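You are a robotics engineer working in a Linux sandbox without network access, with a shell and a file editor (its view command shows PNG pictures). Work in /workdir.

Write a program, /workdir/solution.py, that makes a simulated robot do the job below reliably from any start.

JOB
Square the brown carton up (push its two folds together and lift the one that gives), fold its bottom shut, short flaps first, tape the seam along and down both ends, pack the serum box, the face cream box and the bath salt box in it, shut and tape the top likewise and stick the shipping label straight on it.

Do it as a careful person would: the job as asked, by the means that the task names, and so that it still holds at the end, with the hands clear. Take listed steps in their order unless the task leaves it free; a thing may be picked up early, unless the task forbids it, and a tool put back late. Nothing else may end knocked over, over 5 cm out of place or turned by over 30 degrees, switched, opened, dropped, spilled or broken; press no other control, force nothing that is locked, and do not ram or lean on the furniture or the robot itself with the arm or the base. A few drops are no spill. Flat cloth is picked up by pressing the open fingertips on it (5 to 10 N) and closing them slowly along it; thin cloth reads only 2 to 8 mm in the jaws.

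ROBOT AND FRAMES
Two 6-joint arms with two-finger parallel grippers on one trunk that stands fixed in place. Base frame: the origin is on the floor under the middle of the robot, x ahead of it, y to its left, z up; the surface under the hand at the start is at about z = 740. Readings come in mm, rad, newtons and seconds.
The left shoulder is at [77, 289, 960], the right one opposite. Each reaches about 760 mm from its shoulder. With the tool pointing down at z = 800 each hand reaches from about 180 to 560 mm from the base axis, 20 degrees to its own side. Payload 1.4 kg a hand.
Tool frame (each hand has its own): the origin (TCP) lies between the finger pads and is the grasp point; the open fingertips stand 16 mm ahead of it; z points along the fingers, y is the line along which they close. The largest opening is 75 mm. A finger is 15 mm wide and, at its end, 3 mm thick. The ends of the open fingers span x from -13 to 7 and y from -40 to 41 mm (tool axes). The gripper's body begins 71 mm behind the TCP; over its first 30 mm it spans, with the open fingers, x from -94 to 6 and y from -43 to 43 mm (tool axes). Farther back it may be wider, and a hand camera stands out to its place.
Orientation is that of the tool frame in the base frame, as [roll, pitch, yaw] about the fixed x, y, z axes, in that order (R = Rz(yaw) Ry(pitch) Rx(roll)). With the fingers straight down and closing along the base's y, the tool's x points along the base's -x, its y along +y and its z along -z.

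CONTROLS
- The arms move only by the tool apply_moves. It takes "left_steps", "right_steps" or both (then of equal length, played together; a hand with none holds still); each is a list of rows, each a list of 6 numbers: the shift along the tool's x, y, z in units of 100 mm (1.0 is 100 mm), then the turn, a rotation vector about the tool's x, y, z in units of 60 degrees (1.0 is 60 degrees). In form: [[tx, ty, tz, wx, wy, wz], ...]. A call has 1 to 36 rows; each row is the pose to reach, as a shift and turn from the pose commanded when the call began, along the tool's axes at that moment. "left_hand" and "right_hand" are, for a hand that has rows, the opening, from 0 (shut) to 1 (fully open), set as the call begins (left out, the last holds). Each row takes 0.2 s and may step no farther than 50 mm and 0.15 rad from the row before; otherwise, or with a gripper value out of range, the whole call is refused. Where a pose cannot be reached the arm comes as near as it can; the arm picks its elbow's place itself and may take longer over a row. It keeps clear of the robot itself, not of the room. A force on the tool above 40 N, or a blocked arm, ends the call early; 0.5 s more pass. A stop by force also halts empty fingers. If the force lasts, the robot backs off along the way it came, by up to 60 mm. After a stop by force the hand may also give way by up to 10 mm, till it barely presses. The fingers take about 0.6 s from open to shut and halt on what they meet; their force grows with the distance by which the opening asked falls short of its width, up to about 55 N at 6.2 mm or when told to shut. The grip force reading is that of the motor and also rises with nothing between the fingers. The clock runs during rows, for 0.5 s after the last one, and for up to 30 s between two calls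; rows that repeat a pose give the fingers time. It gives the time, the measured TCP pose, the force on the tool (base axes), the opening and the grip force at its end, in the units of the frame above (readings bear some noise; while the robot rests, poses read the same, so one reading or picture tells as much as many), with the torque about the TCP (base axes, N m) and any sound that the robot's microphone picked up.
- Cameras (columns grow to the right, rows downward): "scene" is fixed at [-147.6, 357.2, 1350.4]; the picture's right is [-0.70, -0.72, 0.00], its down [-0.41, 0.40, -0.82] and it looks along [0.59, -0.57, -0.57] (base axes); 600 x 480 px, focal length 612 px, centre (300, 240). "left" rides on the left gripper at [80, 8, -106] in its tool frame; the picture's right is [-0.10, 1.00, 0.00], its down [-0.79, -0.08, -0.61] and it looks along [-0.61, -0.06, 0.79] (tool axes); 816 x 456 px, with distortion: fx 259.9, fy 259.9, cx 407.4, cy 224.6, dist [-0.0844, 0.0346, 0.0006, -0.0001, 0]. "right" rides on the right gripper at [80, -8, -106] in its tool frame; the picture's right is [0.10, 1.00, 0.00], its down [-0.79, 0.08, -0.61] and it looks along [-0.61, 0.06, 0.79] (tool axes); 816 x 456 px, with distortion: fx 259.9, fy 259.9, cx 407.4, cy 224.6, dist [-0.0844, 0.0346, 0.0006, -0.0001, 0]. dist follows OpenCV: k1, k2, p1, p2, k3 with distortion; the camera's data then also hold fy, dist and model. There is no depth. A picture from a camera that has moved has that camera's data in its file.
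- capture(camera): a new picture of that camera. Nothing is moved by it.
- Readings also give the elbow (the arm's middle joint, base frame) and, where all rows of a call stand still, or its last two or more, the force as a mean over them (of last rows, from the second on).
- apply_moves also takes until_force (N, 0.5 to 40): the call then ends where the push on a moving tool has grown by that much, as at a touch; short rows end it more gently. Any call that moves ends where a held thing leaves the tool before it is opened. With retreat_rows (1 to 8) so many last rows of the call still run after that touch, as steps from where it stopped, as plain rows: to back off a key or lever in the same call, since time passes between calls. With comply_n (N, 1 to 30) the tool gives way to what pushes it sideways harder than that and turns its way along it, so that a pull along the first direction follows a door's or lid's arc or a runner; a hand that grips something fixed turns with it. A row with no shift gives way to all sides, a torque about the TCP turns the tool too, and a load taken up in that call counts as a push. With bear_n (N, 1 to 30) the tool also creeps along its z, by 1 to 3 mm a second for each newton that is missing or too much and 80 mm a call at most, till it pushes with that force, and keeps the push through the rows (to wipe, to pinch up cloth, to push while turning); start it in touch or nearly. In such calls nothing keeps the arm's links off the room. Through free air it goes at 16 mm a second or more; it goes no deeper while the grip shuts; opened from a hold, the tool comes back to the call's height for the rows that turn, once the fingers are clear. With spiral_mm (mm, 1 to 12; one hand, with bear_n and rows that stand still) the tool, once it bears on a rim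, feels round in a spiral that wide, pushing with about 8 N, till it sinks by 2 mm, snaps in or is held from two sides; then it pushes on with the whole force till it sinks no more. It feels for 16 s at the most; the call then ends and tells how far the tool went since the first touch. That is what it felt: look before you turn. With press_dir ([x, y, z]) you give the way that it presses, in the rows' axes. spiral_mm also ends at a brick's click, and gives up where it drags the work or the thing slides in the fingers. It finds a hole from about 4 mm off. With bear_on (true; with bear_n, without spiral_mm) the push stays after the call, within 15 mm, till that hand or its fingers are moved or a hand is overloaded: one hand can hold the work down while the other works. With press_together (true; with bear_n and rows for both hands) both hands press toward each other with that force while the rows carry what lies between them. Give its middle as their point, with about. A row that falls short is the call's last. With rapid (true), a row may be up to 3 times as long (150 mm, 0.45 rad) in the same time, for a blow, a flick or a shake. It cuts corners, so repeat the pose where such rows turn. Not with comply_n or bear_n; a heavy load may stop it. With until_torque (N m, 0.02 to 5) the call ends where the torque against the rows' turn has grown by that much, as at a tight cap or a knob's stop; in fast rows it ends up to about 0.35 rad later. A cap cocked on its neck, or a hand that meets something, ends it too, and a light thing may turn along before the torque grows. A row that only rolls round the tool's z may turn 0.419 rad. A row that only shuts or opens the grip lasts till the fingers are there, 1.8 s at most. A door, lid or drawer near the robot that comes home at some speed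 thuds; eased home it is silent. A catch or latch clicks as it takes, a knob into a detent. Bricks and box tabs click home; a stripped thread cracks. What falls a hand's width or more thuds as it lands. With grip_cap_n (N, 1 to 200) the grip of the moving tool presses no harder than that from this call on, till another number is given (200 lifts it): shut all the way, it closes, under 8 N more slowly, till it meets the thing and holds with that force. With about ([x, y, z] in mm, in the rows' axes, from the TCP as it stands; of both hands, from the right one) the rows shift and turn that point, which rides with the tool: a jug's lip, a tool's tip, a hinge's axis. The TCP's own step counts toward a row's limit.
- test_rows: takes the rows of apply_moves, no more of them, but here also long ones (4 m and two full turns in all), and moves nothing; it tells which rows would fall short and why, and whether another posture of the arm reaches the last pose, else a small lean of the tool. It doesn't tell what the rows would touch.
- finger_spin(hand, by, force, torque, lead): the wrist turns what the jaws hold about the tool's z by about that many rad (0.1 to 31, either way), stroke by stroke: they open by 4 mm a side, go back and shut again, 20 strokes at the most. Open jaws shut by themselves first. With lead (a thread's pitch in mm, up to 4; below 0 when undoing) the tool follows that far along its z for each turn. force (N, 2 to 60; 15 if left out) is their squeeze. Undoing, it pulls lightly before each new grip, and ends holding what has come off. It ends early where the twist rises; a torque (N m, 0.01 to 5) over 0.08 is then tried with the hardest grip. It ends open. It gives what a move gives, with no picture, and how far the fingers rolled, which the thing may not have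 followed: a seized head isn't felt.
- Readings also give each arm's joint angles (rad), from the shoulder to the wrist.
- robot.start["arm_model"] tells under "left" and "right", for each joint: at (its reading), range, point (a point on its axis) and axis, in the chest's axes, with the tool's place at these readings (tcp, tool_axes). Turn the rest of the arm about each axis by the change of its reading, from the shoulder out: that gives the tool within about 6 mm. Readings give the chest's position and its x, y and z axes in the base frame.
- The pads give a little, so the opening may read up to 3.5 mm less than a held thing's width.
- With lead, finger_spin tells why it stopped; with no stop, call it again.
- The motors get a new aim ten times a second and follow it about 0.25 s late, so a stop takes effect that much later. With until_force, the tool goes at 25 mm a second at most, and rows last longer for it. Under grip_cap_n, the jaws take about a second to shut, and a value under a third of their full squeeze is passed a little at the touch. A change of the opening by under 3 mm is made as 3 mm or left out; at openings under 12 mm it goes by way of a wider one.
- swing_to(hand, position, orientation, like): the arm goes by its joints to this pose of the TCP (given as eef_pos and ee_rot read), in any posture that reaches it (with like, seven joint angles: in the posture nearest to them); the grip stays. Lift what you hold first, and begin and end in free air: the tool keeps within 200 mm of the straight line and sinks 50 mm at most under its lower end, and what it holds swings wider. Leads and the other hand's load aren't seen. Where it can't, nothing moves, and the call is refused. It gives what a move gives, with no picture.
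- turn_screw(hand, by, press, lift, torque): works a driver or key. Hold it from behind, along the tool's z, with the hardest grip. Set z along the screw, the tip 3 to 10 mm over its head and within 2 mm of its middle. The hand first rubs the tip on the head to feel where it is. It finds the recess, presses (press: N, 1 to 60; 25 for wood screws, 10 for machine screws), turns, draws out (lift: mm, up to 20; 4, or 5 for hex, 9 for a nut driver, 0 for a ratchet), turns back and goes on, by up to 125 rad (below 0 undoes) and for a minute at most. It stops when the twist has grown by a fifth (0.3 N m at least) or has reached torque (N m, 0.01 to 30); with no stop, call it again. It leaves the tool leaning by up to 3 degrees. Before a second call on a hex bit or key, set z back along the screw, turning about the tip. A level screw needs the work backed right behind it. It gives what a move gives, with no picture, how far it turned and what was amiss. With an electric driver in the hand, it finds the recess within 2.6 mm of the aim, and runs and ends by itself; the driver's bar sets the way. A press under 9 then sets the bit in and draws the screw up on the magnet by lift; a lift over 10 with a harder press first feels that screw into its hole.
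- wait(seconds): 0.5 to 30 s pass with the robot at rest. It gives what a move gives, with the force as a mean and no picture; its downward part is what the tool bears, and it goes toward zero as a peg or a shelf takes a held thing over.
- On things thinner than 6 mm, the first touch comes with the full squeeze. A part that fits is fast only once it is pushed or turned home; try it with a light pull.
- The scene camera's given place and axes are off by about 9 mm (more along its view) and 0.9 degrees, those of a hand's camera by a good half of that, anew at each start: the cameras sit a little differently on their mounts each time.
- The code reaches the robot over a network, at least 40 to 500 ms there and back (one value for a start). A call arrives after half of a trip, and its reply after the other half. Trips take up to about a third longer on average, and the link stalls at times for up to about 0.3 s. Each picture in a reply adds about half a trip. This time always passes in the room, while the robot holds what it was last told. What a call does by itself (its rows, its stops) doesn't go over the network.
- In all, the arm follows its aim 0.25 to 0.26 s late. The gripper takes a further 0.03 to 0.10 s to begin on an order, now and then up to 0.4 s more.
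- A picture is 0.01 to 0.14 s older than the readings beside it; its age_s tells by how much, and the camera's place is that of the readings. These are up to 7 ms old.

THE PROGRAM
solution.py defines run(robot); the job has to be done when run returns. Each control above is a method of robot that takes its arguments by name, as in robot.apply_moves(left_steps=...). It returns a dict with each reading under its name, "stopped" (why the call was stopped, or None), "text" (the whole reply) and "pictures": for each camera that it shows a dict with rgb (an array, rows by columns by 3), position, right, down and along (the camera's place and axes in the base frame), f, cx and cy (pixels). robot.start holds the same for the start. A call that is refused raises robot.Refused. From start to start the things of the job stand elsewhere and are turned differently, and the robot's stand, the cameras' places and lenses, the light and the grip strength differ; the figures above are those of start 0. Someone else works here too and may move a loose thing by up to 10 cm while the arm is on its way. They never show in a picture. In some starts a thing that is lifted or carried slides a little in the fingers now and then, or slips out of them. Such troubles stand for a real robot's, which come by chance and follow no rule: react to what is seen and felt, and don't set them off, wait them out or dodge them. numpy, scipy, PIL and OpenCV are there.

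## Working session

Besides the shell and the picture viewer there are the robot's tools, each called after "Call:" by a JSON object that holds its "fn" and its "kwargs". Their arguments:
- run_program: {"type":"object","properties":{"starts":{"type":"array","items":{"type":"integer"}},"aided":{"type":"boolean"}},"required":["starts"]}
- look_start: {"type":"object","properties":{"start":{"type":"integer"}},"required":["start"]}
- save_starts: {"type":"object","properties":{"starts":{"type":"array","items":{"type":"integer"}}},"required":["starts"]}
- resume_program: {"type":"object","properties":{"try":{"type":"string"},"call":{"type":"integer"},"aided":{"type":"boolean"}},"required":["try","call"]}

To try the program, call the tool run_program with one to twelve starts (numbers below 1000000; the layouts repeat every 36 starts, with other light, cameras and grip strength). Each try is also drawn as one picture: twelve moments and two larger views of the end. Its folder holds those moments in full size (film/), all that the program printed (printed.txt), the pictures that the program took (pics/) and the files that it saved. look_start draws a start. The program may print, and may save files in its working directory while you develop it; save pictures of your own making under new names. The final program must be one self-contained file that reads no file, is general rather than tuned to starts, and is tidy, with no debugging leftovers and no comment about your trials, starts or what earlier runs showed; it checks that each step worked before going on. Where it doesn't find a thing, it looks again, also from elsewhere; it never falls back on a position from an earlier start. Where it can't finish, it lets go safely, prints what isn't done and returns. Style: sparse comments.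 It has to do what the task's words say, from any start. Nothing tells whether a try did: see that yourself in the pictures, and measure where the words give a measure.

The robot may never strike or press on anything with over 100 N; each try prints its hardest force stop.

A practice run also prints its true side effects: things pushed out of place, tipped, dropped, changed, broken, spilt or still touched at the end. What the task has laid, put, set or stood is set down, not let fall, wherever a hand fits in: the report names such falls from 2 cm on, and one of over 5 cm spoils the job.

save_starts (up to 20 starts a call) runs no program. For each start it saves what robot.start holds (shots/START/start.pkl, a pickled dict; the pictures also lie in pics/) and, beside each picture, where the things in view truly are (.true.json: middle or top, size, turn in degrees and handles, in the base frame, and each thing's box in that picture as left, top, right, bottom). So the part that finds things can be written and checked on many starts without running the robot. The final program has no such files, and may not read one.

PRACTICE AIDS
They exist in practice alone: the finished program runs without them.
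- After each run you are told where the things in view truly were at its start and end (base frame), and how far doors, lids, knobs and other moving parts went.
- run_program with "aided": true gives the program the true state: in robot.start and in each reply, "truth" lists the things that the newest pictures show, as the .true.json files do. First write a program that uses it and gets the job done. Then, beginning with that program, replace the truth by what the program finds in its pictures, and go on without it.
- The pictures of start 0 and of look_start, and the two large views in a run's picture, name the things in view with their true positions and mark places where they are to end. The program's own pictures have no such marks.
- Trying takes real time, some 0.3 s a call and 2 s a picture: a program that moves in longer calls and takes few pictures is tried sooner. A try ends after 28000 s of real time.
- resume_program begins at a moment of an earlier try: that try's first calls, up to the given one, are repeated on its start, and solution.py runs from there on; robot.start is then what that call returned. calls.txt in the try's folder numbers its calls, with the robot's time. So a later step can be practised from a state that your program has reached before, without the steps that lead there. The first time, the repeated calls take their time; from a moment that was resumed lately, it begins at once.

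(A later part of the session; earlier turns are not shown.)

Call:
{"fn": "run_program", "kwargs": {"starts": [0,3,4,5,7,8,9,11,17,23,30,32], "aided": true}}

```text
start 0: the program ran to its end; ended at 304 s after 135 calls; force stops 0; side effects: none; picture: runs/091_start0/film.png
truly, at the start (base frame, mm): serum box middle [303.0, 140.0, 759.0], turned 93.0 degrees; brown carton inside top [438.0, -170.0, 818.0], turned -131.0 degrees; face cream box middle [441.0, 138.0, 760.0], turned -84.0 degrees; bath salt box middle [458.0, 38.0, 756.0], turned -47.0 degrees; shipping label middle [581.0, 53.0, 815.0], turned -98.0 degrees; brown carton back bottom flap middle [306.0, -254.0, 751.0], turned to 0.0 degrees (shut 90.0, open 0.0); brown carton right bottom flap middle [286.0, -283.0, 744.0], turned to -0.0 degrees (shut 90.0, open 0.0); brown carton back wall middle [373.0, -313.0, 751.0], turned to 178.0 degrees (shut 90.0, open 0.0); brown carton front bottom flap middle [404.0, -141.0, 742.0], turned to 0.0 degrees (shut 90.0, open 0.0); brown carton left bottom flap middle [430.0, -117.0, 748.0], turned to 0.0 degrees (shut 90.0, open 0.0); brown carton back top flap middle [440.0, -371.0, 751.0], turned to 0.0 degrees (shut 90.0, open 0.0); brown carton left wall middle [494.0, -173.0, 748.0], turned to 2.0 degrees (shut 90.0, open 0.0); brown carton front top flap middle [538.0, -258.0, 742.0], turned to 0.0 degrees (shut 90.0, open 0.0); label feeder middle [606.0, 49.0, 777.0], turned -98.0 degrees; brown carton left top flap middle [558.0, -228.0, 748.0], turned to 0.0 degrees (shut 90.0, open 0.0); pink pyjama shorts middle [671.0, 284.0, 781.0], its own corners (two of the hem, then the upper outer ends) [[627.0, 299.0, 745.0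], [635.0, 188.0, 746.0], [748.0, 184.0, 745.0], [770.0, 313.0, 747.0]], the middle of its top edge [699.0, 218.0, 745.0], 17% lying open
truly, at the end (base frame, mm): brown carton middle [388.0, -77.0, 848.0], turned -95.0 degrees; serum box middle [303.0, 140.0, 759.0], turned 93.0 degrees; brown carton inside top [337.0, -146.0, 871.0], turned -95.0 degrees; face cream box middle [441.0, 138.0, 760.0], turned -84.0 degrees; bath salt box middle [363.0, 39.0, 756.0], turned -149.0 degrees; shipping label middle [581.0, 53.0, 815.0], turned -98.0 degrees; brown carton back bottom flap middle [286.0, -228.0, 851.0], turned to -10.4 degrees (shut 90.0, open 0.0); brown carton back wall middle [374.0, -230.0, 849.0], turned to 107.5 degrees (shut 90.0, open 0.0); brown carton back top flap middle [462.0, -238.0, 849.0], turned to 0.7 degrees (shut 90.0, open 0.0); brown carton left wall middle [384.0, -121.0, 955.0], turned to 72.5 degrees (shut 90.0, open 0.0); brown carton left bottom flap middle [300.0, -113.0, 956.0], turned to -0.4 degrees (shut 90.0, open 0.0); brown carton left top flap middle [469.0, -129.0, 954.0], turned to 1.3 degrees (shut 90.0, open 0.0); brown carton right wall middle [378.0, -187.0, 742.0], turned to 72.5 degrees (shut 90.0, open 0.0); brown carton right bottom flap middle [294.0, -179.0, 742.0], turned to -0.0 degrees (shut 90.0, open 0.0); brown carton right top flap middle [463.0, -194.0, 742.0], turned to 1.0 degrees (shut 90.0, open 0.0); brown carton front bottom flap middle [301.0, -64.0, 846.0], turned to -8.2 degrees (shut 90.0, open 0.0)
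truly, parts that move: brown carton back bottom flap turns from 90 (shut) to 0 (open) degrees: 0 at the start, -13.3 to 3.1 on the way, -10.4 at the end; brown carton right bottom flap turns from 90 (shut) to 0 (open) degrees: -0 at the start, -0 to -0 on the way, -0 at the end; brown carton back wall turns from 90 (shut) to 0 (open) degrees: 178 at the start, 45 to 178 on the way, 107.5 at the end; brown carton front bottom flap turns from 90 (shut) to 0 (open) degrees: 0 at the start, -11.5 to 0.6 on the way, -8.2 at the end; brown carton left bottom flap turns from 90 (shut) to 0 (open) degrees: 0 at the start, -0.8 to 0.2 on the way, -0.4 at the end; brown carton back top flap turns from 90 (shut) to 0 (open) degrees: 0 at the start, -1.5 to 0.7 on the way, 0.7 at the end; brown carton left wall turns from 90 (shut) to 0 (open) degrees: 2 at the start, 2 to 135 on the way, 72.5 at the end; brown carton front top flap turns from 90 (shut) to 0 (open) degrees: 0 at the start, 0 to 15 on the way, 1.4 at the end
calls 135 t 303.7 truth used | 0 | RETRY the carton is not to be seen | folding its bottom shut failed: the carton is not to be seen | not done: folding its bottom shut, taping its bottom, turning it uprig

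start 3: the program ran to its end; ended at 365 s after 146 calls; force stops 0; side effects: carton left bottom is still touched; picture: runs/091_start3/film.png
truly, at the start (base frame, mm): brown carton middle [448.0, -308.0, 742.0], turned -5.0 degrees; serum box middle [369.0, 27.0, 759.0], turned 62.0 degrees; brown carton inside top [444.0, -352.0, 818.0], turned -5.0 degrees; face cream box middle [437.0, 141.0, 760.0], turned -103.0 degrees; bath salt box middle [490.0, 12.0, 756.0], turned -32.0 degrees; shipping label middle [622.0, 46.0, 815.0], turned -113.0 degrees; brown carton left wall middle [413.0, -305.0, 748.0], turned to 2.0 degrees (shut 90.0, open 0.0); brown carton left top flap middle [421.0, -220.0, 748.0], turned to 0.0 degrees (shut 90.0, open 0.0); brown carton left bottom flap middle [405.0, -389.0, 748.0], turned to 0.0 degrees (shut 90.0, open 0.0); brown carton front top flap middle [456.0, -219.0, 742.0], turned to 0.0 degrees (shut 90.0, open 0.0); brown carton front bottom flap middle [439.0, -396.0, 742.0], turned to 0.0 degrees (shut 90.0, open 0.0); brown carton back wall middle [597.0, -322.0, 751.0], turned to 178.0 degrees (shut 90.0, open 0.0); brown carton back top flap middle [605.0, -233.0, 751.0], turned to 0.0 degrees (shut 90.0, open 0.0); brown carton back bottom flap middle [589.0, -410.0, 751.0], turned to 0.0 degrees (shut 90.0, open 0.0); brown carton right top flap middle [640.0, -241.0, 744.0], turned to -0.0 degrees (shut 90.0, open 0.0)
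truly, at the end (base frame, mm): brown carton middle [314.0, -74.0, 766.0], turned -88.0 degrees; serum box middle [369.0, 27.0, 759.0], turned 62.0 degrees; face cream box middle [437.0, 141.0, 760.0], turned -103.0 degrees; bath salt box middle [490.0, 12.0, 756.0], turned -32.0 degrees; shipping label middle [622.0, 46.0, 815.0], turned -113.0 degrees; brown carton right top flap middle [379.0, -217.0, 838.0], turned to 1.1 degrees (shut 90.0, open 0.0); brown carton right wall middle [298.0, -217.0, 814.0], turned to 73.5 degrees (shut 90.0, open 0.0); brown carton back top flap middle [359.0, -140.0, 923.0], turned to 0.5 degrees (shut 90.0, open 0.0); brown carton back wall middle [274.0, -140.0, 899.0], turned to 106.5 degrees (shut 90.0, open 0.0); brown carton right bottom flap middle [217.0, -215.0, 790.0], turned to 1.1 degrees (shut 90.0, open 0.0); brown carton back bottom flap middle [187.0, -140.0, 880.0], turned to -10.4 degrees (shut 90.0, open 0.0); brown carton front top flap middle [399.0, -75.0, 791.0], turned to 1.0 degrees (shut 90.0, open 0.0); brown carton left top flap middle [371.0, 3.0, 874.0], turned to 0.0 degrees (shut 90.0, open 0.0); brown carton front bottom flap middle [231.0, -72.0, 734.0], turned to -11.3 degrees (shut 90.0, open 0.0); brown carton left wall middle [290.0, 3.0, 850.0], turned to 73.5 degrees (shut 90.0, open 0.0); red tape gun middle [525.0, -615.0, 769.0], turned 11.0 degrees
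truly, parts that move: brown carton left wall turns from 90 (shut) to 0 (open) degrees: 2 at the start, 2 to 135 on the way, 73.5 at the end; brown carton left top flap turns from 90 (shut) to 0 (open) degrees: 0 at the start, 0 to 2.2 on the way, 0 at the end; brown carton left bottom flap turns from 90 (shut) to 0 (open) degrees: 0 at the start, -0.9 to 3.8 on the way, -0.7 at the end; brown carton front top flap turns from 90 (shut) to 0 (open) degrees: 0 at the start, 0 to 11.3 on the way, 1 at the end; brown carton front bottom flap turns from 90 (shut) to 0 (open) degrees: 0 at the start, -11.3 to 0.7 on the way, -11.3 at the end; brown carton back wall turns from 90 (shut) to 0 (open) degrees: 178 at the start, 45 to 178 on the way, 106.5 at the end; brown carton back top flap turns from 90 (shut) to 0 (open) degrees: 0 at the start, -1.3 to 0.5 on the way, 0.5 at the end; brown carton back bottom flap turns from 90 (shut) to 0 (open) degrees: 0 at the start, -12.2 to 1.4 on the way, -10.4 at the end
calls 146 t 364.7 truth used | 0 | RETRY a pose is out of reach | RETRY the carton is not to be seen | folding its bottom shut failed: the carton is not to be seen | not done: folding its bottom shut, taping its bottom, turning it uprig

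start 4: the program ran to its end; ended at 359 s after 149 calls; force stops 0; side effects: none; picture: runs/091_start4/film.png
truly, at the start (base frame, mm): brown carton middle [407.0, -317.0, 742.0], turned -90.0 degrees; serum box middle [255.0, -20.0, 759.0], turned -150.0 degrees; brown carton inside top [362.0, -317.0, 818.0], turned -90.0 degrees; face cream box middle [351.0, 81.0, 760.0], turned -93.0 degrees; bath salt box middle [383.0, -69.0, 756.0], turned -45.0 degrees; shipping label middle [523.0, -61.0, 815.0], turned -92.0 degrees; brown carton left bottom flap middle [322.0, -282.0, 748.0], turned to 0.0 degrees (shut 90.0, open 0.0); brown carton front bottom flap middle [318.0, -317.0, 742.0], turned to 0.0 degrees (shut 90.0, open 0.0); brown carton left wall middle [407.0, -282.0, 748.0], turned to 2.0 degrees (shut 90.0, open 0.0); brown carton back bottom flap middle [319.0, -467.0, 751.0], turned to 0.0 degrees (shut 90.0, open 0.0); brown carton left top flap middle [492.0, -282.0, 748.0], turned to 0.0 degrees (shut 90.0, open 0.0); brown carton front top flap middle [496.0, -317.0, 742.0], turned to 0.0 degrees (shut 90.0, open 0.0); brown carton back wall middle [407.0, -467.0, 751.0], turned to 178.0 degrees (shut 90.0, open 0.0); brown carton right bottom flap middle [323.0, -502.0, 744.0], turned to -0.0 degrees (shut 90.0, open 0.0); face oil bottle middle [600.0, 455.0, 777.0], turned -90.0 degrees; brown carton right wall middle [408.0, -502.0, 744.0], turned to 2.0 degrees (shut 90.0, open 0.0)
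truly, at the end (base frame, mm): brown carton middle [360.0, -214.0, 847.0], turned -93.0 degrees; serum box middle [255.0, -20.0, 759.0], turned -150.0 degrees; brown carton inside top [311.0, -284.0, 872.0], turned -93.0 degrees; face cream box middle [351.0, 81.0, 760.0], turned -93.0 degrees; bath salt box middle [367.0, -37.0, 756.0], turned -119.0 degrees; shipping label middle [523.0, -61.0, 815.0], turned -92.0 degrees; brown carton left wall middle [358.0, -255.0, 953.0], turned to 71.0 degrees (shut 90.0, open 0.0); brown carton left bottom flap middle [273.0, -250.0, 953.0], turned to 0.0 degrees (shut 90.0, open 0.0); brown carton back wall middle [351.0, -367.0, 848.0], turned to 109.0 degrees (shut 90.0, open 0.0); brown carton back bottom flap middle [263.0, -363.0, 848.0], turned to -0.7 degrees (shut 90.0, open 0.0); brown carton left top flap middle [442.0, -260.0, 953.0], turned to 1.3 degrees (shut 90.0, open 0.0); brown carton back top flap middle [440.0, -371.0, 848.0], turned to 1.3 degrees (shut 90.0, open 0.0); brown carton front bottom flap middle [272.0, -204.0, 845.0], turned to -7.9 degrees (shut 90.0, open 0.0); brown carton front top flap middle [448.0, -220.0, 847.0], turned to 1.4 degrees (shut 90.0, open 0.0); brown carton right bottom flap middle [269.0, -322.0, 742.0], turned to -0.0 degrees (shut 90.0, open 0.0); brown carton right top flap middle [438.0, -331.0, 742.0], turned to 0.8 degrees (shut 90.0, open 0.0)
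truly, parts that move: brown carton left bottom flap turns from 90 (shut) to 0 (open) degrees: 0 at the start, 0 to 0 on the way, 0 at the end; brown carton front bottom flap turns from 90 (shut) to 0 (open) degrees: 0 at the start, -11.8 to 0.5 on the way, -7.9 at the end; brown carton left wall turns from 90 (shut) to 0 (open) degrees: 2 at the start, 2 to 135 on the way, 71 at the end; brown carton back bottom flap turns from 90 (shut) to 0 (open) degrees: 0 at the start, -24.3 to 10.3 on the way, -0.7 at the end; brown carton left top flap turns from 90 (shut) to 0 (open) degrees: 0 at the start, 0 to 2.4 on the way, 1.3 at the end; brown carton front top flap turns from 90 (shut) to 0 (open) degrees: 0 at the start, -1 to 2.2 on the way, 1.4 at the end; brown carton back wall turns from 90 (shut) to 0 (open) degrees: 178 at the start, 45 to 178 on the way, 109 at the end; brown carton right bottom flap turns from 90 (shut) to 0 (open) degrees: -0 at the start, -0.1 to -0 on the way, -0 at the end
calls 149 t 359.1 truth used | 0 | RETRY the carton is not to be seen | folding its bottom shut failed: the carton is not to be seen | not done: folding its bottom shut, taping its bottom, turning it uprig

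start 5: the program ran to its end; ended at 835 s after 352 calls; force stops 0; side effects: none; picture: runs/091_start5/film.png
truly, at the start (base frame, mm): brown carton middle [415.0, -123.0, 742.0], turned -110.0 degrees; serum box middle [307.0, 283.0, 759.0], turned 91.0 degrees; brown carton inside top [373.0, -107.0, 818.0], turned -110.0 degrees; face cream box middle [404.0, 290.0, 760.0], turned -84.0 degrees; bath salt box middle [451.0, 185.0, 756.0], turned -36.0 degrees; shipping label middle [602.0, 195.0, 815.0], turned -75.0 degrees; brown carton front bottom flap middle [332.0, -92.0, 742.0], turned to 0.0 degrees (shut 90.0, open 0.0); brown carton left bottom flap middle [348.0, -60.0, 748.0], turned to 0.0 degrees (shut 90.0, open 0.0); brown carton back bottom flap middle [280.0, -233.0, 751.0], turned to 0.0 degrees (shut 90.0, open 0.0); brown carton left wall middle [427.0, -90.0, 748.0], turned to 2.0 degrees (shut 90.0, open 0.0); brown carton back wall middle [363.0, -263.0, 751.0], turned to 178.0 degrees (shut 90.0, open 0.0); brown carton left top flap middle [507.0, -120.0, 748.0], turned to 0.0 degrees (shut 90.0, open 0.0); brown carton front top flap middle [499.0, -154.0, 742.0], turned to 0.0 degrees (shut 90.0, open 0.0); brown carton back top flap middle [446.0, -294.0, 751.0], turned to 0.0 degrees (shut 90.0, open 0.0); label feeder middle [627.0, 202.0, 777.0], turned -75.0 degrees; red tape gun middle [426.0, -466.0, 769.0], turned -7.0 degrees
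truly, at the end (base frame, mm): brown carton middle [575.0, -230.0, 866.0], turned 131.0 degrees; serum box middle [307.0, 283.0, 759.0], turned 91.0 degrees; brown carton inside top [517.0, -280.0, 911.0], turned 131.0 degrees; face cream box middle [404.0, 290.0, 760.0], turned -84.0 degrees; bath salt box middle [451.0, 185.0, 756.0], turned -36.0 degrees; shipping label middle [602.0, 195.0, 815.0], turned -75.0 degrees; brown carton back bottom flap middle [433.0, -300.0, 955.0], turned to -7.4 degrees (shut 90.0, open 0.0); brown carton back wall middle [437.0, -296.0, 866.0], turned to 105.6 degrees (shut 90.0, open 0.0); brown carton right bottom flap middle [434.0, -179.0, 951.0], turned to 1.5 degrees (shut 90.0, open 0.0); brown carton back top flap middle [437.0, -297.0, 778.0], turned to -0.3 degrees (shut 90.0, open 0.0); red tape gun middle [420.0, -466.0, 769.0], turned -6.0 degrees; brown carton right wall middle [433.0, -178.0, 866.0], turned to 74.4 degrees (shut 90.0, open 0.0); brown carton left bottom flap middle [579.0, -349.0, 951.0], turned to -0.4 degrees (shut 90.0, open 0.0); brown carton left wall middle [578.0, -348.0, 866.0], turned to 74.4 degrees (shut 90.0, open 0.0); brown carton front bottom flap middle [576.0, -230.0, 955.0], turned to -0.4 degrees (shut 90.0, open 0.0); brown carton right top flap middle [434.0, -178.0, 782.0], turned to -0.4 degrees (shut 90.0, open 0.0)
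truly, parts that move: brown carton front bottom flap turns from 90 (shut) to 0 (open) degrees: 0 at the start, -2.5 to 3.3 on the way, -0.4 at the end; brown carton left bottom flap turns from 90 (shut) to 0 (open) degrees: 0 at the start, -2.5 to 2.1 on the way, -0.4 at the end; brown carton back bottom flap turns from 90 (shut) to 0 (open) degrees: 0 at the start, -21.1 to 0 on the way, -7.4 at the end; brown carton left wall turns from 90 (shut) to 0 (open) degrees: 2 at the start, 2 to 135 on the way, 74.4 at the end; brown carton back wall turns from 90 (shut) to 0 (open) degrees: 178 at the start, 45 to 178 on the way, 105.6 at the end; brown carton left top flap turns from 90 (shut) to 0 (open) degrees: 0 at the start, 0 to 5.3 on the way, 0.7 at the end; brown carton front top flap turns from 90 (shut) to 0 (open) degrees: 0 at the start, 0 to 11.8 on the way, 1.1 at the end; brown carton back top flap turns from 90 (shut) to 0 (open) degrees: 0 at the start, -1 to 1.5 on the way, -0.3 at the end
calls 352 t 834.8 truth used | 1 | RETRY it did not work in several tries | RETRY it did not work in several tries | RETRY it did not work in several tries | folding its bottom shut failed: it did not work in several tries | not done: folding its bottom shut, taping its bottom, turning it uprig

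start 7: the program ran to its end; ended at 332 s after 153 calls; force stops 0; side effects: none; picture: runs/091_start7/film.png
truly, at the start (base frame, mm): brown carton middle [531.0, -246.0, 742.0], turned -71.0 degrees; serum box middle [405.0, 57.0, 759.0], turned -108.0 degrees; brown carton inside top [489.0, -260.0, 818.0], turned -71.0 degrees; face cream box middle [517.0, 180.0, 760.0], turned -109.0 degrees; bath salt box middle [492.0, 28.0, 756.0], turned 101.0 degrees; shipping label middle [646.0, 42.0, 815.0], turned -61.0 degrees; brown carton left bottom flap middle [440.0, -240.0, 748.0], turned to 0.0 degrees (shut 90.0, open 0.0); brown carton front bottom flap middle [447.0, -275.0, 742.0], turned to 0.0 degrees (shut 90.0, open 0.0); brown carton left wall middle [520.0, -212.0, 748.0], turned to 2.0 degrees (shut 90.0, open 0.0); brown carton left top flap middle [600.0, -185.0, 748.0], turned to 0.0 degrees (shut 90.0, open 0.0); brown carton back bottom flap middle [497.0, -416.0, 751.0], turned to 0.0 degrees (shut 90.0, open 0.0); brown carton front top flap middle [615.0, -216.0, 742.0], turned to 0.0 degrees (shut 90.0, open 0.0)
truly, at the end (base frame, mm): brown carton middle [604.0, -305.0, 853.0], turned 102.0 degrees; serum box middle [405.0, 57.0, 759.0], turned -108.0 degrees; face cream box middle [517.0, 180.0, 760.0], turned -109.0 degrees; bath salt box middle [488.0, 63.0, 756.0], turned 90.0 degrees; shipping label middle [646.0, 42.0, 815.0], turned -61.0 degrees; brown carton left top flap middle [507.0, -257.0, 965.0], turned to 0.3 degrees (shut 90.0, open 0.0); brown carton front top flap middle [518.0, -324.0, 853.0], turned to 0.9 degrees (shut 90.0, open 0.0); brown carton back top flap middle [485.0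, -175.0, 853.0], turned to 0.7 degrees (shut 90.0, open 0.0); brown carton left wall middle [590.0, -239.0, 965.0], turned to 85.3 degrees (shut 90.0, open 0.0); brown carton right top flap middle [503.0, -239.0, 742.0], turned to 0.6 degrees (shut 90.0, open 0.0); brown carton back wall middle [572.0, -155.0, 853.0], turned to 94.7 degrees (shut 90.0, open 0.0); brown carton right wall middle [586.0, -221.0, 742.0], turned to 85.3 degrees (shut 90.0, open 0.0); brown carton left bottom flap middle [673.0, -221.0, 965.0], turned to 0.0 degrees (shut 90.0, open 0.0); red tape gun middle [528.0, -615.0, 769.0], turned -6.0 degrees; brown carton front bottom flap middle [692.0, -289.0, 853.0], turned to -4.0 degrees (shut 90.0, open 0.0)
truly, parts that move: brown carton left bottom flap turns from 90 (shut) to 0 (open) degrees: 0 at the start, -0.8 to 5 on the way, 0 at the end; brown carton front bottom flap turns from 90 (shut) to 0 (open) degrees: 0 at the start, -11.8 to 0.8 on the way, -4 at the end; brown carton left wall turns from 90 (shut) to 0 (open) degrees: 2 at the start, 2 to 135 on the way, 85.3 at the end; brown carton left top flap turns from 90 (shut) to 0 (open) degrees: 0 at the start, -0.5 to 0.3 on the way, 0.3 at the end; brown carton back bottom flap turns from 90 (shut) to 0 (open) degrees: 0 at the start, -53.9 to 1.3 on the way, -44.6 at the end; brown carton front top flap turns from 90 (shut) to 0 (open) degrees: 0 at the start, 0 to 11.8 on the way, 0.9 at the end; brown carton back wall turns from 90 (shut) to 0 (open) degrees: 178 at the start, 45 to 178 on the way, 94.7 at the end; brown carton back top flap turns from 90 (shut) to 0 (open) degrees: 0 at the start, -1 to 1.3 on the way, 0.7 at the end
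calls 153 t 331.9 truth used | 0 | RETRY the carton is not to be seen | folding its bottom shut failed: the carton is not to be seen | RETRY stopped in row 5 (right hand): the held thing left the tool; the | not done: folding its bottom shut, taping its bottom, turning it uprig

start 8: the program ran to its end; ended at 270 s after 132 calls; force stops 0; side effects: none; picture: runs/091_start8/film.png
truly, at the start (base frame, mm): brown carton middle [520.0, -98.0, 742.0], turned -115.0 degrees; serum box middle [376.0, 185.0, 759.0], turned 93.0 degrees; brown carton inside top [479.0, -79.0, 818.0], turned -115.0 degrees; face cream box middle [472.0, 286.0, 760.0], turned -77.0 degrees; bath salt box middle [501.0, 121.0, 756.0], turned 26.0 degrees; shipping label middle [617.0, 182.0, 815.0], turned -105.0 degrees; brown carton back bottom flap middle [375.0, -196.0, 751.0], turned to 0.0 degrees (shut 90.0, open 0.0); brown carton front bottom flap middle [439.0, -60.0, 742.0], turned to 0.0 degrees (shut 90.0, open 0.0); brown carton right bottom flap middle [363.0, -229.0, 744.0], turned to -0.0 degrees (shut 90.0, open 0.0); brown carton left bottom flap middle [458.0, -30.0, 748.0], turned to 0.0 degrees (shut 90.0, open 0.0); brown carton back wall middle [455.0, -234.0, 751.0], turned to 178.0 degrees (shut 90.0, open 0.0); brown carton right wall middle [440.0, -266.0, 744.0], turned to 2.0 degrees (shut 90.0, open 0.0); brown carton left wall middle [535.0, -67.0, 748.0], turned to 2.0 degrees (shut 90.0, open 0.0); brown carton back top flap middle [535.0, -272.0, 751.0], turned to 0.0 degrees (shut 90.0, open 0.0); brown carton right top flap middle [517.0, -302.0, 744.0], turned to -0.0 degrees (shut 90.0, open 0.0); brown carton front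 top flap middle [600.0, -137.0, 742.0], turned to 0.0 degrees (shut 90.0, open 0.0)
truly, at the end (base frame, mm): brown carton middle [509.0, 11.0, 742.0], turned -92.0 degrees; serum box middle [376.0, 185.0, 759.0], turned 93.0 degrees; brown carton inside top [464.0, 13.0, 818.0], turned -92.0 degrees; face cream box middle [472.0, 286.0, 760.0], turned -77.0 degrees; bath salt box middle [463.0, 159.0, 756.0], turned 0.0 degrees; shipping label middle [617.0, 182.0, 815.0], turned -105.0 degrees; brown carton right bottom flap middle [417.0, -159.0, 783.0], turned to -0.1 degrees (shut 90.0, open 0.0); brown carton back bottom flap middle [415.0, -111.0, 828.0], turned to 0.0 degrees (shut 90.0, open 0.0); brown carton right wall middle [502.0, -163.0, 783.0], turned to 33.1 degrees (shut 90.0, open 0.0); red tape gun middle [544.0, -505.0, 769.0], turned 19.0 degrees; brown carton back wall middle [504.0, -115.0, 828.0], turned to 146.9 degrees (shut 90.0, open 0.0); brown carton left bottom flap middle [426.0, 62.0, 786.0], turned to -0.0 degrees (shut 90.0, open 0.0); brown carton right top flap middle [587.0, -166.0, 783.0], turned to -0.0 degrees (shut 90.0, open 0.0); brown carton back top flap middle [592.0, -118.0, 828.0], turned to -0.0 degrees (shut 90.0, open 0.0); brown carton left wall middle [511.0, 59.0, 786.0], turned to 33.1 degrees (shut 90.0, open 0.0)
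truly, parts that move: brown carton back bottom flap turns from 90 (shut) to 0 (open) degrees: 0 at the start, 0 to 0 on the way, 0 at the end; brown carton front bottom flap turns from 90 (shut) to 0 (open) degrees: 0 at the start, 0 to 0.1 on the way, 0.1 at the end; brown carton right bottom flap turns from 90 (shut) to 0 (open) degrees: -0 at the start, -0.1 to -0 on the way, -0.1 at the end; brown carton left bottom flap turns from 90 (shut) to 0 (open) degrees: 0 at the start, 0 to 0 on the way, -0 at the end; brown carton back wall turns from 90 (shut) to 0 (open) degrees: 178 at the start, 45 to 178 on the way, 146.9 at the end; brown carton right wall turns from 90 (shut) to 0 (open) degrees: 2 at the start, 2 to 135 on the way, 33.1 at the end; brown carton left wall turns from 90 (shut) to 0 (open) degrees: 2 at the start, 2 to 135 on the way, 33.1 at the end; brown carton back top flap turns from 90 (shut) to 0 (open) degrees: 0 at the start, 0 to 0 on the way, -0 at the end
calls 132 t 269.5 truth used | 6 | RETRY the hand cannot get there | RETRY the hand cannot get there | RETRY the hand cannot get there | squaring the carton up failed: it did not work in several tries | not done: squaring the carton up, folding its bottom shut, taping its

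start 9: the program ran to its end; ended at 322 s after 136 calls; force stops 0; side effects: none; picture: runs/091_start9/film.png
truly, at the start (base frame, mm): serum box middle [347.0, 237.0, 759.0], turned -84.0 degrees; brown carton inside top [475.0, -135.0, 818.0], turned -79.0 degrees; face cream box middle [484.0, 285.0, 760.0], turned -66.0 degrees; bath salt box middle [449.0, 166.0, 756.0], turned 58.0 degrees; shipping label middle [617.0, 127.0, 815.0], turned -56.0 degrees; brown carton left bottom flap middle [429.0, -109.0, 748.0], turned to 0.0 degrees (shut 90.0, open 0.0); brown carton front bottom flap middle [432.0, -144.0, 742.0], turned to 0.0 degrees (shut 90.0, open 0.0); brown carton left wall middle [512.0, -92.0, 748.0], turned to 2.0 degrees (shut 90.0, open 0.0); brown carton back bottom flap middle [460.0, -291.0, 751.0], turned to 0.0 degrees (shut 90.0, open 0.0); brown carton right bottom flap middle [471.0, -325.0, 744.0], turned to -0.0 degrees (shut 90.0, open 0.0); brown carton back wall middle [548.0, -274.0, 751.0], turned to 178.0 degrees (shut 90.0, open 0.0); brown carton left top flap middle [595.0, -76.0, 748.0], turned to 0.0 degrees (shut 90.0, open 0.0); brown carton front top flap middle [606.0, -110.0, 742.0], turned to 0.0 degrees (shut 90.0, open 0.0); label feeder middle [639.0, 141.0, 777.0], turned -56.0 degrees; brown carton back top flap middle [635.0, -257.0, 751.0], turned to 0.0 degrees (shut 90.0, open 0.0)
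truly, at the end (base frame, mm): brown carton middle [319.0, -21.0, 742.0], turned -81.0 degrees; serum box middle [347.0, 237.0, 759.0], turned -84.0 degrees; brown carton inside top [275.0, -28.0, 818.0], turned -81.0 degrees; face cream box middle [484.0, 285.0, 760.0], turned -66.0 degrees; bath salt box middle [449.0, 166.0, 756.0], turned 58.0 degrees; shipping label middle [617.0, 127.0, 815.0], turned -56.0 degrees; brown carton right bottom flap middle [256.0, -170.0, 813.0], turned to -0.2 degrees (shut 90.0, open 0.0); brown carton right wall middle [340.0, -157.0, 814.0], turned to 70.2 degrees (shut 90.0, open 0.0); brown carton back bottom flap middle [239.0, -86.0, 891.0], turned to -6.2 degrees (shut 90.0, open 0.0); brown carton right top flap middle [424.0, -143.0, 814.0], turned to 1.1 degrees (shut 90.0, open 0.0); brown carton back wall middle [327.0, -72.0, 887.0], turned to 109.8 degrees (shut 90.0, open 0.0); red tape gun middle [515.0, -487.0, 769.0], turned 15.0 degrees; brown carton left top flap middle [389.0, 77.0, 815.0], turned to 1.0 degrees (shut 90.0, open 0.0); brown carton left wall middle [305.0, 64.0, 815.0], turned to 70.2 degrees (shut 90.0, open 0.0); brown carton back top flap middle [414.0, -57.0, 886.0], turned to 0.5 degrees (shut 90.0, open 0.0); brown carton left bottom flap middle [221.0, 50.0, 815.0], turned to 0.8 degrees (shut 90.0, open 0.0)
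truly, parts that move: brown carton left bottom flap turns from 90 (shut) to 0 (open) degrees: 0 at the start, -1.5 to 2.1 on the way, 0.8 at the end; brown carton front bottom flap turns from 90 (shut) to 0 (open) degrees: 0 at the start, -12 to 0.3 on the way, -8.6 at the end; brown carton left wall turns from 90 (shut) to 0 (open) degrees: 2 at the start, 2 to 135 on the way, 70.2 at the end; brown carton back bottom flap turns from 90 (shut) to 0 (open) degrees: 0 at the start, -15 to 1 on the way, -6.2 at the end; brown carton right bottom flap turns from 90 (shut) to 0 (open) degrees: -0 at the start, -0.2 to -0 on the way, -0.2 at the end; brown carton back wall turns from 90 (shut) to 0 (open) degrees: 178 at the start, 45 to 178 on the way, 109.8 at the end; brown carton left top flap turns from 90 (shut) to 0 (open) degrees: 0 at the start, 0 to 4.3 on the way, 1 at the end; brown carton front top flap turns from 90 (shut) to 0 (open) degrees: 0 at the start, 0 to 1.1 on the way, 1.1 at the end
calls 136 t 322.1 truth used | 0 | RETRY the carton is not to be seen | folding its bottom shut failed: the carton is not to be seen | not done: folding its bottom shut, taping its bottom, turning it uprig

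start 11: the program ran to its end; ended at 328 s after 137 calls; force stops 0; side effects: none; picture: runs/091_start11/film.png
truly, at the start (base frame, mm): brown carton middle [468.0, -340.0, 742.0], turned -116.0 degrees; serum box middle [324.0, 59.0, 759.0], turned 73.0 degrees; brown carton inside top [427.0, -321.0, 818.0], turned -116.0 degrees; face cream box middle [434.0, 89.0, 760.0], turned -93.0 degrees; bath salt box middle [380.0, -77.0, 756.0], turned 102.0 degrees; shipping label middle [607.0, -38.0, 815.0], turned -77.0 degrees; brown carton front bottom flap middle [387.0, -302.0, 742.0], turned to 0.0 degrees (shut 90.0, open 0.0); brown carton back bottom flap middle [323.0, -437.0, 751.0], turned to 0.0 degrees (shut 90.0, open 0.0); brown carton left bottom flap middle [406.0, -272.0, 748.0], turned to 0.0 degrees (shut 90.0, open 0.0); brown carton back wall middle [403.0, -475.0, 751.0], turned to 178.0 degrees (shut 90.0, open 0.0); brown carton left wall middle [483.0, -308.0, 748.0], turned to 2.0 degrees (shut 90.0, open 0.0); brown carton front top flap middle [548.0, -378.0, 742.0], turned to 0.0 degrees (shut 90.0, open 0.0); brown carton back top flap middle [483.0, -514.0, 751.0], turned to 0.0 degrees (shut 90.0, open 0.0); brown carton left top flap middle [559.0, -345.0, 748.0], turned to 0.0 degrees (shut 90.0, open 0.0); face oil bottle middle [650.0, 455.0, 777.0], turned -90.0 degrees; wrapped face soap middle [645.0, 540.0, 759.0], turned -90.0 degrees
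truly, at the end (base frame, mm): brown carton middle [462.0, -197.0, 853.0], turned 134.0 degrees; serum box middle [324.0, 59.0, 759.0], turned 73.0 degrees; brown carton inside top [441.0, -111.0, 858.0], turned 134.0 degrees; face cream box middle [434.0, 89.0, 760.0], turned -93.0 degrees; bath salt box middle [296.0, -69.0, 756.0], turned 29.0 degrees; shipping label middle [607.0, -38.0, 815.0], turned -77.0 degrees; brown carton left top flap middle [353.0, -207.0, 965.0], turned to 0.5 degrees (shut 90.0, open 0.0); brown carton front top flap middle [399.0, -259.0, 853.0], turned to 0.4 degrees (shut 90.0, open 0.0); brown carton back top flap middle [292.0, -150.0, 854.0], turned to 1.4 degrees (shut 90.0, open 0.0); brown carton left wall middle [414.0, -148.0, 965.0], turned to 86.1 degrees (shut 90.0, open 0.0); brown carton right top flap middle [343.0, -197.0, 742.0], turned to 1.0 degrees (shut 90.0, open 0.0); brown carton back wall middle [355.0, -87.0, 854.0], turned to 93.9 degrees (shut 90.0, open 0.0); brown carton left bottom flap middle [474.0, -88.0, 965.0], turned to -0.3 degrees (shut 90.0, open 0.0); brown carton right wall middle [403.0, -137.0, 742.0], turned to 86.1 degrees (shut 90.0, open 0.0); brown carton front bottom flap middle [531.0, -141.0, 853.0], turned to -11.8 degrees (shut 90.0, open 0.0); brown carton back bottom flap middle [412.0, -20.0, 854.0], turned to -11.7 degrees (shut 90.0, open 0.0)
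truly, parts that move: brown carton front bottom flap turns from 90 (shut) to 0 (open) degrees: 0 at the start, -11.9 to 1.5 on the way, -11.8 at the end; brown carton back bottom flap turns from 90 (shut) to 0 (open) degrees: 0 at the start, -14.1 to 1 on the way, -11.7 at the end; brown carton left bottom flap turns from 90 (shut) to 0 (open) degrees: 0 at the start, -5.4 to 4.1 on the way, -0.3 at the end; brown carton back wall turns from 90 (shut) to 0 (open) degrees: 178 at the start, 45 to 178 on the way, 93.9 at the end; brown carton left wall turns from 90 (shut) to 0 (open) degrees: 2 at the start, 2 to 135 on the way, 86.1 at the end; brown carton front top flap turns from 90 (shut) to 0 (open) degrees: 0 at the start, 0 to 12.5 on the way, 0.4 at the end; brown carton back top flap turns from 90 (shut) to 0 (open) degrees: 0 at the start, -2.4 to 1.4 on the way, 1.4 at the end; brown carton left top flap turns from 90 (shut) to 0 (open) degrees: 0 at the start, 0 to 0.5 on the way, 0.5 at the end
calls 137 t 328.1 truth used | 0 | RETRY the carton is not to be seen | folding its bottom shut failed: the carton is not to be seen | not done: folding its bottom shut, taping its bottom, turning it uprig

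start 17: the program ran to its end; ended at 628 s after 245 calls; force stops 0; side effects: none; picture: runs/091_start17/film.png
truly, at the start (base frame, mm): brown carton middle [457.0, -237.0, 742.0], turned -59.0 degrees; serum box middle [391.0, 189.0, 759.0], turned 104.0 degrees; brown carton inside top [419.0, -260.0, 818.0], turned -59.0 degrees; face cream box middle [471.0, 187.0, 760.0], turned -85.0 degrees; bath salt box middle [507.0, 77.0, 756.0], turned 80.0 degrees; shipping label middle [635.0, 59.0, 815.0], turned -66.0 degrees; brown carton left bottom flap middle [366.0, -251.0, 748.0], turned to 0.0 degrees (shut 90.0, open 0.0); brown carton front bottom flap middle [381.0, -283.0, 742.0], turned to 0.0 degrees (shut 90.0, open 0.0); brown carton left wall middle [439.0, -207.0, 748.0], turned to 2.0 degrees (shut 90.0, open 0.0); brown carton left top flap middle [511.0, -163.0, 748.0], turned to 0.0 degrees (shut 90.0, open 0.0); brown carton back bottom flap middle [458.0, -412.0, 751.0], turned to 0.0 degrees (shut 90.0, open 0.0); brown carton front top flap middle [533.0, -191.0, 742.0], turned to 0.0 degrees (shut 90.0, open 0.0); brown carton back wall middle [534.0, -366.0, 751.0], turned to 178.0 degrees (shut 90.0, open 0.0); brown carton back top flap middle [610.0, -320.0, 751.0], turned to 0.0 degrees (shut 90.0, open 0.0)
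truly, at the end (base frame, mm): brown carton middle [412.0, -49.0, 897.0], turned -80.0 degrees; serum box middle [391.0, 189.0, 759.0], turned 104.0 degrees; face cream box middle [471.0, 187.0, 760.0], turned -85.0 degrees; bath salt box middle [507.0, 77.0, 756.0], turned 80.0 degrees; shipping label middle [635.0, 59.0, 815.0], turned -66.0 degrees; brown carton right top flap middle [345.0, -177.0, 825.0], turned to -0.1 degrees (shut 90.0, open 0.0); brown carton right wall middle [429.0, -162.0, 821.0], turned to 87.8 degrees (shut 90.0, open 0.0); brown carton front top flap middle [325.0, -64.0, 900.0], turned to 1.9 degrees (shut 90.0, open 0.0); brown carton left wall middle [390.0, 58.0, 821.0], turned to 87.8 degrees (shut 90.0, open 0.0); red tape gun middle [504.0, -596.0, 769.0], turned 30.0 degrees; brown carton left top flap middle [306.0, 42.0, 824.0], turned to 1.0 degrees (shut 90.0, open 0.0); brown carton back top flap middle [319.0, -71.0, 744.0], turned to -5.9 degrees (shut 90.0, open 0.0); brown carton front bottom flap middle [460.0, -40.0, 857.0], turned to 90.1 degrees (shut 90.0, open 0.0); brown carton left bottom flap middle [442.0, 28.0, 820.0], turned to 89.8 degrees (shut 90.0, open 0.0); brown carton back wall middle [406.0, -56.0, 744.0], turned to 92.2 degrees (shut 90.0, open 0.0); brown carton back bottom flap middle [458.0, -46.0, 780.0], turned to 90.1 degrees (shut 90.0, open 0.0)
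truly, parts that move: brown carton left bottom flap turns from 90 (shut) to 0 (open) degrees: 0 at the start, 0 to 159.9 on the way, 89.8 at the end; brown carton front bottom flap turns from 90 (shut) to 0 (open) degrees: 0 at the start, -12.8 to 90.3 on the way, 90.1 at the end; brown carton left wall turns from 90 (shut) to 0 (open) degrees: 2 at the start, 2 to 135 on the way, 87.8 at the end; brown carton left top flap turns from 90 (shut) to 0 (open) degrees: 0 at the start, 0 to 2.1 on the way, 1 at the end; brown carton back bottom flap turns from 90 (shut) to 0 (open) degrees: 0 at the start, -24.7 to 90.3 on the way, 90.1 at the end; brown carton front top flap turns from 90 (shut) to 0 (open) degrees: 0 at the start, -19.9 to 8.6 on the way, 1.9 at the end; brown carton back wall turns from 90 (shut) to 0 (open) degrees: 178 at the start, 45 to 178 on the way, 92.2 at the end; brown carton back top flap turns from 90 (shut) to 0 (open) degrees: 0 at the start, -11.6 to 1.3 on the way, -5.9 at the end
calls 245 t 627.8 truth used | 1 | RETRY the carton is not where the roller meets it | RETRY the carton is not to be seen | packing the boxes failed: the carton is not to be seen | not done: packing the boxes, folding its top shut, taping its top, sti

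start 23: the program ran to its end; ended at 791 s after 349 calls; force stops 1, the hardest at 40 N; side effects: none; picture: runs/091_start23/film.png
truly, at the start (base frame, mm): brown carton middle [335.0, -254.0, 742.0], turned -57.0 degrees; serum box middle [238.0, 44.0, 759.0], turned -89.0 degrees; brown carton inside top [298.0, -278.0, 818.0], turned -57.0 degrees; face cream box middle [399.0, 90.0, 760.0], turned -87.0 degrees; bath salt box middle [406.0, -37.0, 756.0], turned 45.0 degrees; shipping label middle [530.0, -1.0, 815.0], turned -69.0 degrees; brown carton left wall middle [316.0, -225.0, 748.0], turned to 2.0 degrees (shut 90.0, open 0.0); brown carton back wall middle [416.0, -380.0, 751.0], turned to 178.0 degrees (shut 90.0, open 0.0); brown carton front bottom flap middle [260.0, -302.0, 742.0], turned to 0.0 degrees (shut 90.0, open 0.0); brown carton front top flap middle [410.0, -206.0, 742.0], turned to 0.0 degrees (shut 90.0, open 0.0); brown carton left bottom flap middle [245.0, -271.0, 748.0], turned to 0.0 degrees (shut 90.0, open 0.0); brown carton left top flap middle [387.0, -179.0, 748.0], turned to 0.0 degrees (shut 90.0, open 0.0); brown carton back bottom flap middle [341.0, -428.0, 751.0], turned to 0.0 degrees (shut 90.0, open 0.0); brown carton back top flap middle [491.0, -332.0, 751.0], turned to 0.0 degrees (shut 90.0, open 0.0); face oil bottle middle [600.0, 455.0, 777.0], turned -90.0 degrees; wrapped face soap middle [595.0, 540.0, 759.0], turned -90.0 degrees
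truly, at the end (base frame, mm): brown carton middle [537.0, -490.0, 898.0], turned 87.0 degrees; serum box middle [238.0, 44.0, 759.0], turned -89.0 degrees; brown carton inside top [497.0, -488.0, 819.0], turned 87.0 degrees; face cream box middle [399.0, 90.0, 760.0], turned -87.0 degrees; bath salt box middle [340.0, 6.0, 756.0], turned 43.0 degrees; shipping label middle [530.0, -1.0, 815.0], turned -69.0 degrees; brown carton front bottom flap middle [489.0, -488.0, 857.0], turned to 90.2 degrees (shut 90.0, open 0.0); brown carton right bottom flap middle [501.0, -411.0, 817.0], turned to 94.2 degrees (shut 90.0, open 0.0); brown carton right wall middle [547.0, -375.0, 821.0], turned to 87.4 degrees (shut 90.0, open 0.0); brown carton back bottom flap middle [493.0, -481.0, 780.0], turned to 90.4 degrees (shut 90.0, open 0.0); brown carton left bottom flap middle [494.0, -559.0, 820.0], turned to 94.5 degrees (shut 90.0, open 0.0); brown carton front top flap middle [625.0, -495.0, 907.0], turned to -6.3 degrees (shut 90.0, open 0.0); brown carton back wall middle [546.0, -484.0, 745.0], turned to 92.6 degrees (shut 90.0, open 0.0); brown carton left wall middle [536.0, -599.0, 821.0], turned to 87.4 degrees (shut 90.0, open 0.0); brown carton right top flap middle [632.0, -379.0, 826.0], turned to -0.6 degrees (shut 90.0, open 0.0); face oil bottle middle [600.0, 455.0, 777.0], turned -90.0 degrees
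truly, parts that move: brown carton left wall turns from 90 (shut) to 0 (open) degrees: 2 at the start, 2 to 135 on the way, 87.4 at the end; brown carton back wall turns from 90 (shut) to 0 (open) degrees: 178 at the start, 45 to 178 on the way, 92.6 at the end; brown carton front bottom flap turns from 90 (shut) to 0 (open) degrees: 0 at the start, -12.4 to 90.5 on the way, 90.2 at the end; brown carton front top flap turns from 90 (shut) to 0 (open) degrees: 0 at the start, -43.4 to 14.9 on the way, -6.3 at the end; brown carton left bottom flap turns from 90 (shut) to 0 (open) degrees: 0 at the start, -1 to 166.3 on the way, 94.5 at the end; brown carton left top flap turns from 90 (shut) to 0 (open) degrees: 0 at the start, -1 to 0 on the way, 0 at the end; brown carton back bottom flap turns from 90 (shut) to 0 (open) degrees: 0 at the start, -14.1 to 90.5 on the way, 90.4 at the end; brown carton back top flap turns from 90 (shut) to 0 (open) degrees: 0 at the start, -11.4 to 1.9 on the way, -7.3 at the end
calls 349 t 790.6 truth used | 1 | RETRY stopped in row 2 (right hand): the force on the tool passed its  | RETRY the carton is not where the roller meets it | RETRY the carton is not to be seen | packing the boxes failed: the carton is not to be seen | not done: packing the boxes, folding its top shut, taping its top, sti

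start 30: the program ran to its end; ended at 285 s after 134 calls; force stops 0; side effects: none; picture: runs/091_start30/film.png
truly, at the start (base frame, mm): brown carton middle [394.0, -6.0, 742.0], turned -91.0 degrees; serum box middle [321.0, 291.0, 759.0], turned 89.0 degrees; brown carton inside top [350.0, -5.0, 818.0], turned -91.0 degrees; face cream box middle [415.0, 295.0, 760.0], turned -89.0 degrees; bath salt box middle [412.0, 183.0, 756.0], turned 152.0 degrees; shipping label middle [576.0, 180.0, 815.0], turned -110.0 degrees; brown carton front bottom flap middle [305.0, -4.0, 742.0], turned to 0.0 degrees (shut 90.0, open 0.0); brown carton left bottom flap middle [310.0, 31.0, 748.0], turned to 0.0 degrees (shut 90.0, open 0.0); brown carton back bottom flap middle [302.0, -154.0, 751.0], turned to 0.0 degrees (shut 90.0, open 0.0); brown carton right bottom flap middle [305.0, -189.0, 744.0], turned to -0.0 degrees (shut 90.0, open 0.0); brown carton left wall middle [395.0, 29.0, 748.0], turned to 2.0 degrees (shut 90.0, open 0.0); brown carton back wall middle [391.0, -156.0, 751.0], turned to 178.0 degrees (shut 90.0, open 0.0); brown carton right wall middle [390.0, -191.0, 744.0], turned to 2.0 degrees (shut 90.0, open 0.0); brown carton front top flap middle [483.0, -8.0, 742.0], turned to 0.0 degrees (shut 90.0, open 0.0); brown carton left top flap middle [480.0, 27.0, 748.0], turned to 0.0 degrees (shut 90.0, open 0.0); brown carton back top flap middle [480.0, -158.0, 751.0], turned to 0.0 degrees (shut 90.0, open 0.0)
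truly, at the end (base frame, mm): brown carton middle [327.0, 3.0, 746.0], turned -70.0 degrees; serum box middle [321.0, 291.0, 759.0], turned 89.0 degrees; brown carton inside top [289.0, -11.0, 824.0], turned -70.0 degrees; face cream box middle [415.0, 295.0, 760.0], turned -89.0 degrees; bath salt box middle [418.0, 404.0, 756.0], turned -180.0 degrees; shipping label middle [576.0, 180.0, 815.0], turned -110.0 degrees; brown carton right bottom flap middle [296.0, -149.0, 823.0], turned to -0.2 degrees (shut 90.0, open 0.0); brown carton right wall middle [376.0, -120.0, 819.0], turned to 74.0 degrees (shut 90.0, open 0.0); brown carton back bottom flap middle [266.0, -63.0, 904.0], turned to -10.1 degrees (shut 90.0, open 0.0); red tape gun middle [498.0, -479.0, 769.0], turned 18.0 degrees; brown carton left wall middle [300.0, 90.0, 820.0], turned to 74.0 degrees (shut 90.0, open 0.0); brown carton left bottom flap middle [220.0, 62.0, 824.0], turned to -0.8 degrees (shut 90.0, open 0.0); brown carton back wall middle [348.0, -33.0, 893.0], turned to 106.0 degrees (shut 90.0, open 0.0); brown carton right top flap middle [455.0, -91.0, 815.0], turned to 1.3 degrees (shut 90.0, open 0.0); brown carton back top flap middle [432.0, -3.0, 889.0], turned to 0.5 degrees (shut 90.0, open 0.0); brown carton front bottom flap middle [244.0, -27.0, 745.0], turned to -7.6 degrees (shut 90.0, open 0.0)
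truly, parts that move: brown carton front bottom flap turns from 90 (shut) to 0 (open) degrees: 0 at the start, -11.7 to 1.4 on the way, -7.6 at the end; brown carton left bottom flap turns from 90 (shut) to 0 (open) degrees: 0 at the start, -6.3 to 0.1 on the way, -0.8 at the end; brown carton back bottom flap turns from 90 (shut) to 0 (open) degrees: 0 at the start, -21.5 to 10 on the way, -10.1 at the end; brown carton right bottom flap turns from 90 (shut) to 0 (open) degrees: -0 at the start, -0.2 to -0 on the way, -0.2 at the end; brown carton left wall turns from 90 (shut) to 0 (open) degrees: 2 at the start, 2 to 135 on the way, 74 at the end; brown carton back wall turns from 90 (shut) to 0 (open) degrees: 178 at the start, 45 to 178 on the way, 106 at the end; brown carton right wall turns from 90 (shut) to 0 (open) degrees: 2 at the start, 2 to 135 on the way, 74 at the end; brown carton front top flap turns from 90 (shut) to 0 (open) degrees: 0 at the start, 0 to 1.7 on the way, 1.7 at the end
calls 134 t 285.4 truth used | 0 | RETRY the carton is not to be seen | folding its bottom shut failed: the carton is not to be seen | not done: folding its bottom shut, taping its bottom, turning it uprig

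start 32: the program ran to its end; ended at 318 s after 156 calls; force stops 0; side effects: carton left bottom is still touched; carton back bottom is still touched; picture: runs/091_start32/film.png
truly, at the start (base frame, mm): serum box middle [446.0, 137.0, 759.0], turned -79.0 degrees; brown carton inside top [510.0, -87.0, 818.0], turned -108.0 degrees; face cream box middle [520.0, 235.0, 760.0], turned -90.0 degrees; bath salt box middle [552.0, 143.0, 756.0], turned -25.0 degrees; shipping label middle [649.0, 160.0, 815.0], turned -90.0 degrees; brown carton back bottom flap middle [422.0, -216.0, 751.0], turned to 0.0 degrees (shut 90.0, open 0.0); brown carton front bottom flap middle [468.0, -73.0, 742.0], turned to 0.0 degrees (shut 90.0, open 0.0); brown carton left bottom flap middle [482.0, -41.0, 748.0], turned to 0.0 degrees (shut 90.0, open 0.0); brown carton right bottom flap middle [415.0, -251.0, 744.0], turned to -0.0 degrees (shut 90.0, open 0.0); brown carton back wall middle [506.0, -243.0, 751.0], turned to 178.0 degrees (shut 90.0, open 0.0); brown carton left wall middle [563.0, -67.0, 748.0], turned to 2.0 degrees (shut 90.0, open 0.0); brown carton right wall middle [496.0, -277.0, 744.0], turned to 2.0 degrees (shut 90.0, open 0.0); brown carton back top flap middle [591.0, -270.0, 751.0], turned to 0.0 degrees (shut 90.0, open 0.0); label feeder middle [675.0, 160.0, 777.0], turned -90.0 degrees; brown carton front top flap middle [637.0, -127.0, 742.0], turned to 0.0 degrees (shut 90.0, open 0.0); brown carton left top flap middle [644.0, -93.0, 748.0], turned to 0.0 degrees (shut 90.0, open 0.0)
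truly, at the end (base frame, mm): brown carton middle [333.0, -2.0, 758.0], turned -72.0 degrees; face cream box middle [520.0, 235.0, 760.0], turned -90.0 degrees; bath salt box middle [398.0, 263.0, 756.0], turned 32.0 degrees; shipping label middle [649.0, 160.0, 815.0], turned -90.0 degrees; brown carton right wall middle [353.0, -147.0, 815.0], turned to 68.0 degrees (shut 90.0, open 0.0); brown carton right bottom flap middle [278.0, -170.0, 783.0], turned to -0.3 degrees (shut 90.0, open 0.0); brown carton back bottom flap middle [222.0, -104.0, 860.0], turned to -10.2 degrees (shut 90.0, open 0.0); brown carton right top flap middle [428.0, -123.0, 847.0], turned to 1.1 degrees (shut 90.0, open 0.0); brown carton back wall middle [303.0, -79.0, 887.0], turned to 112.0 degrees (shut 90.0, open 0.0); brown carton left top flap middle [358.0, 88.0, 862.0], turned to 0.1 degrees (shut 90.0, open 0.0); brown carton back top flap middle [382.0, -55.0, 920.0], turned to 0.7 degrees (shut 90.0, open 0.0); brown carton left wall middle [283.0, 65.0, 830.0], turned to 68.0 degrees (shut 90.0, open 0.0); red tape gun middle [535.0, -519.0, 769.0], turned -1.0 degrees; brown carton left bottom flap middle [208.0, 41.0, 798.0], turned to 1.4 degrees (shut 90.0, open 0.0); brown carton front top flap middle [412.0, 22.0, 792.0], turned to 1.0 degrees (shut 90.0, open 0.0); brown carton front bottom flap middle [258.0, -24.0, 718.0], turned to -12.3 degrees (shut 90.0, open 0.0)
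truly, parts that move: brown carton back bottom flap turns from 90 (shut) to 0 (open) degrees: 0 at the start, -12.5 to 2.3 on the way, -10.2 at the end; brown carton front bottom flap turns from 90 (shut) to 0 (open) degrees: 0 at the start, -12.3 to 0.7 on the way, -12.3 at the end; brown carton left bottom flap turns from 90 (shut) to 0 (open) degrees: 0 at the start, -1.1 to 1.4 on the way, 1.4 at the end; brown carton right bottom flap turns from 90 (shut) to 0 (open) degrees: -0 at the start, -0.3 to -0 on the way, -0.3 at the end; brown carton back wall turns from 90 (shut) to 0 (open) degrees: 178 at the start, 45 to 178 on the way, 112 at the end; brown carton left wall turns from 90 (shut) to 0 (open) degrees: 2 at the start, 2 to 135 on the way, 68 at the end; brown carton right wall turns from 90 (shut) to 0 (open) degrees: 2 at the start, 2 to 135 on the way, 68 at the end; brown carton back top flap turns from 90 (shut) to 0 (open) degrees: 0 at the start, -0.7 to 0.7 on the way, 0.7 at the end
calls 156 t 318.4 truth used | 0 | MOVED the serum box has moved | RETRY the carton is not to be seen | folding its bottom shut failed: the carton is not to be seen | not done: folding its bottom shut, taping its bottom, turning it uprig
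```

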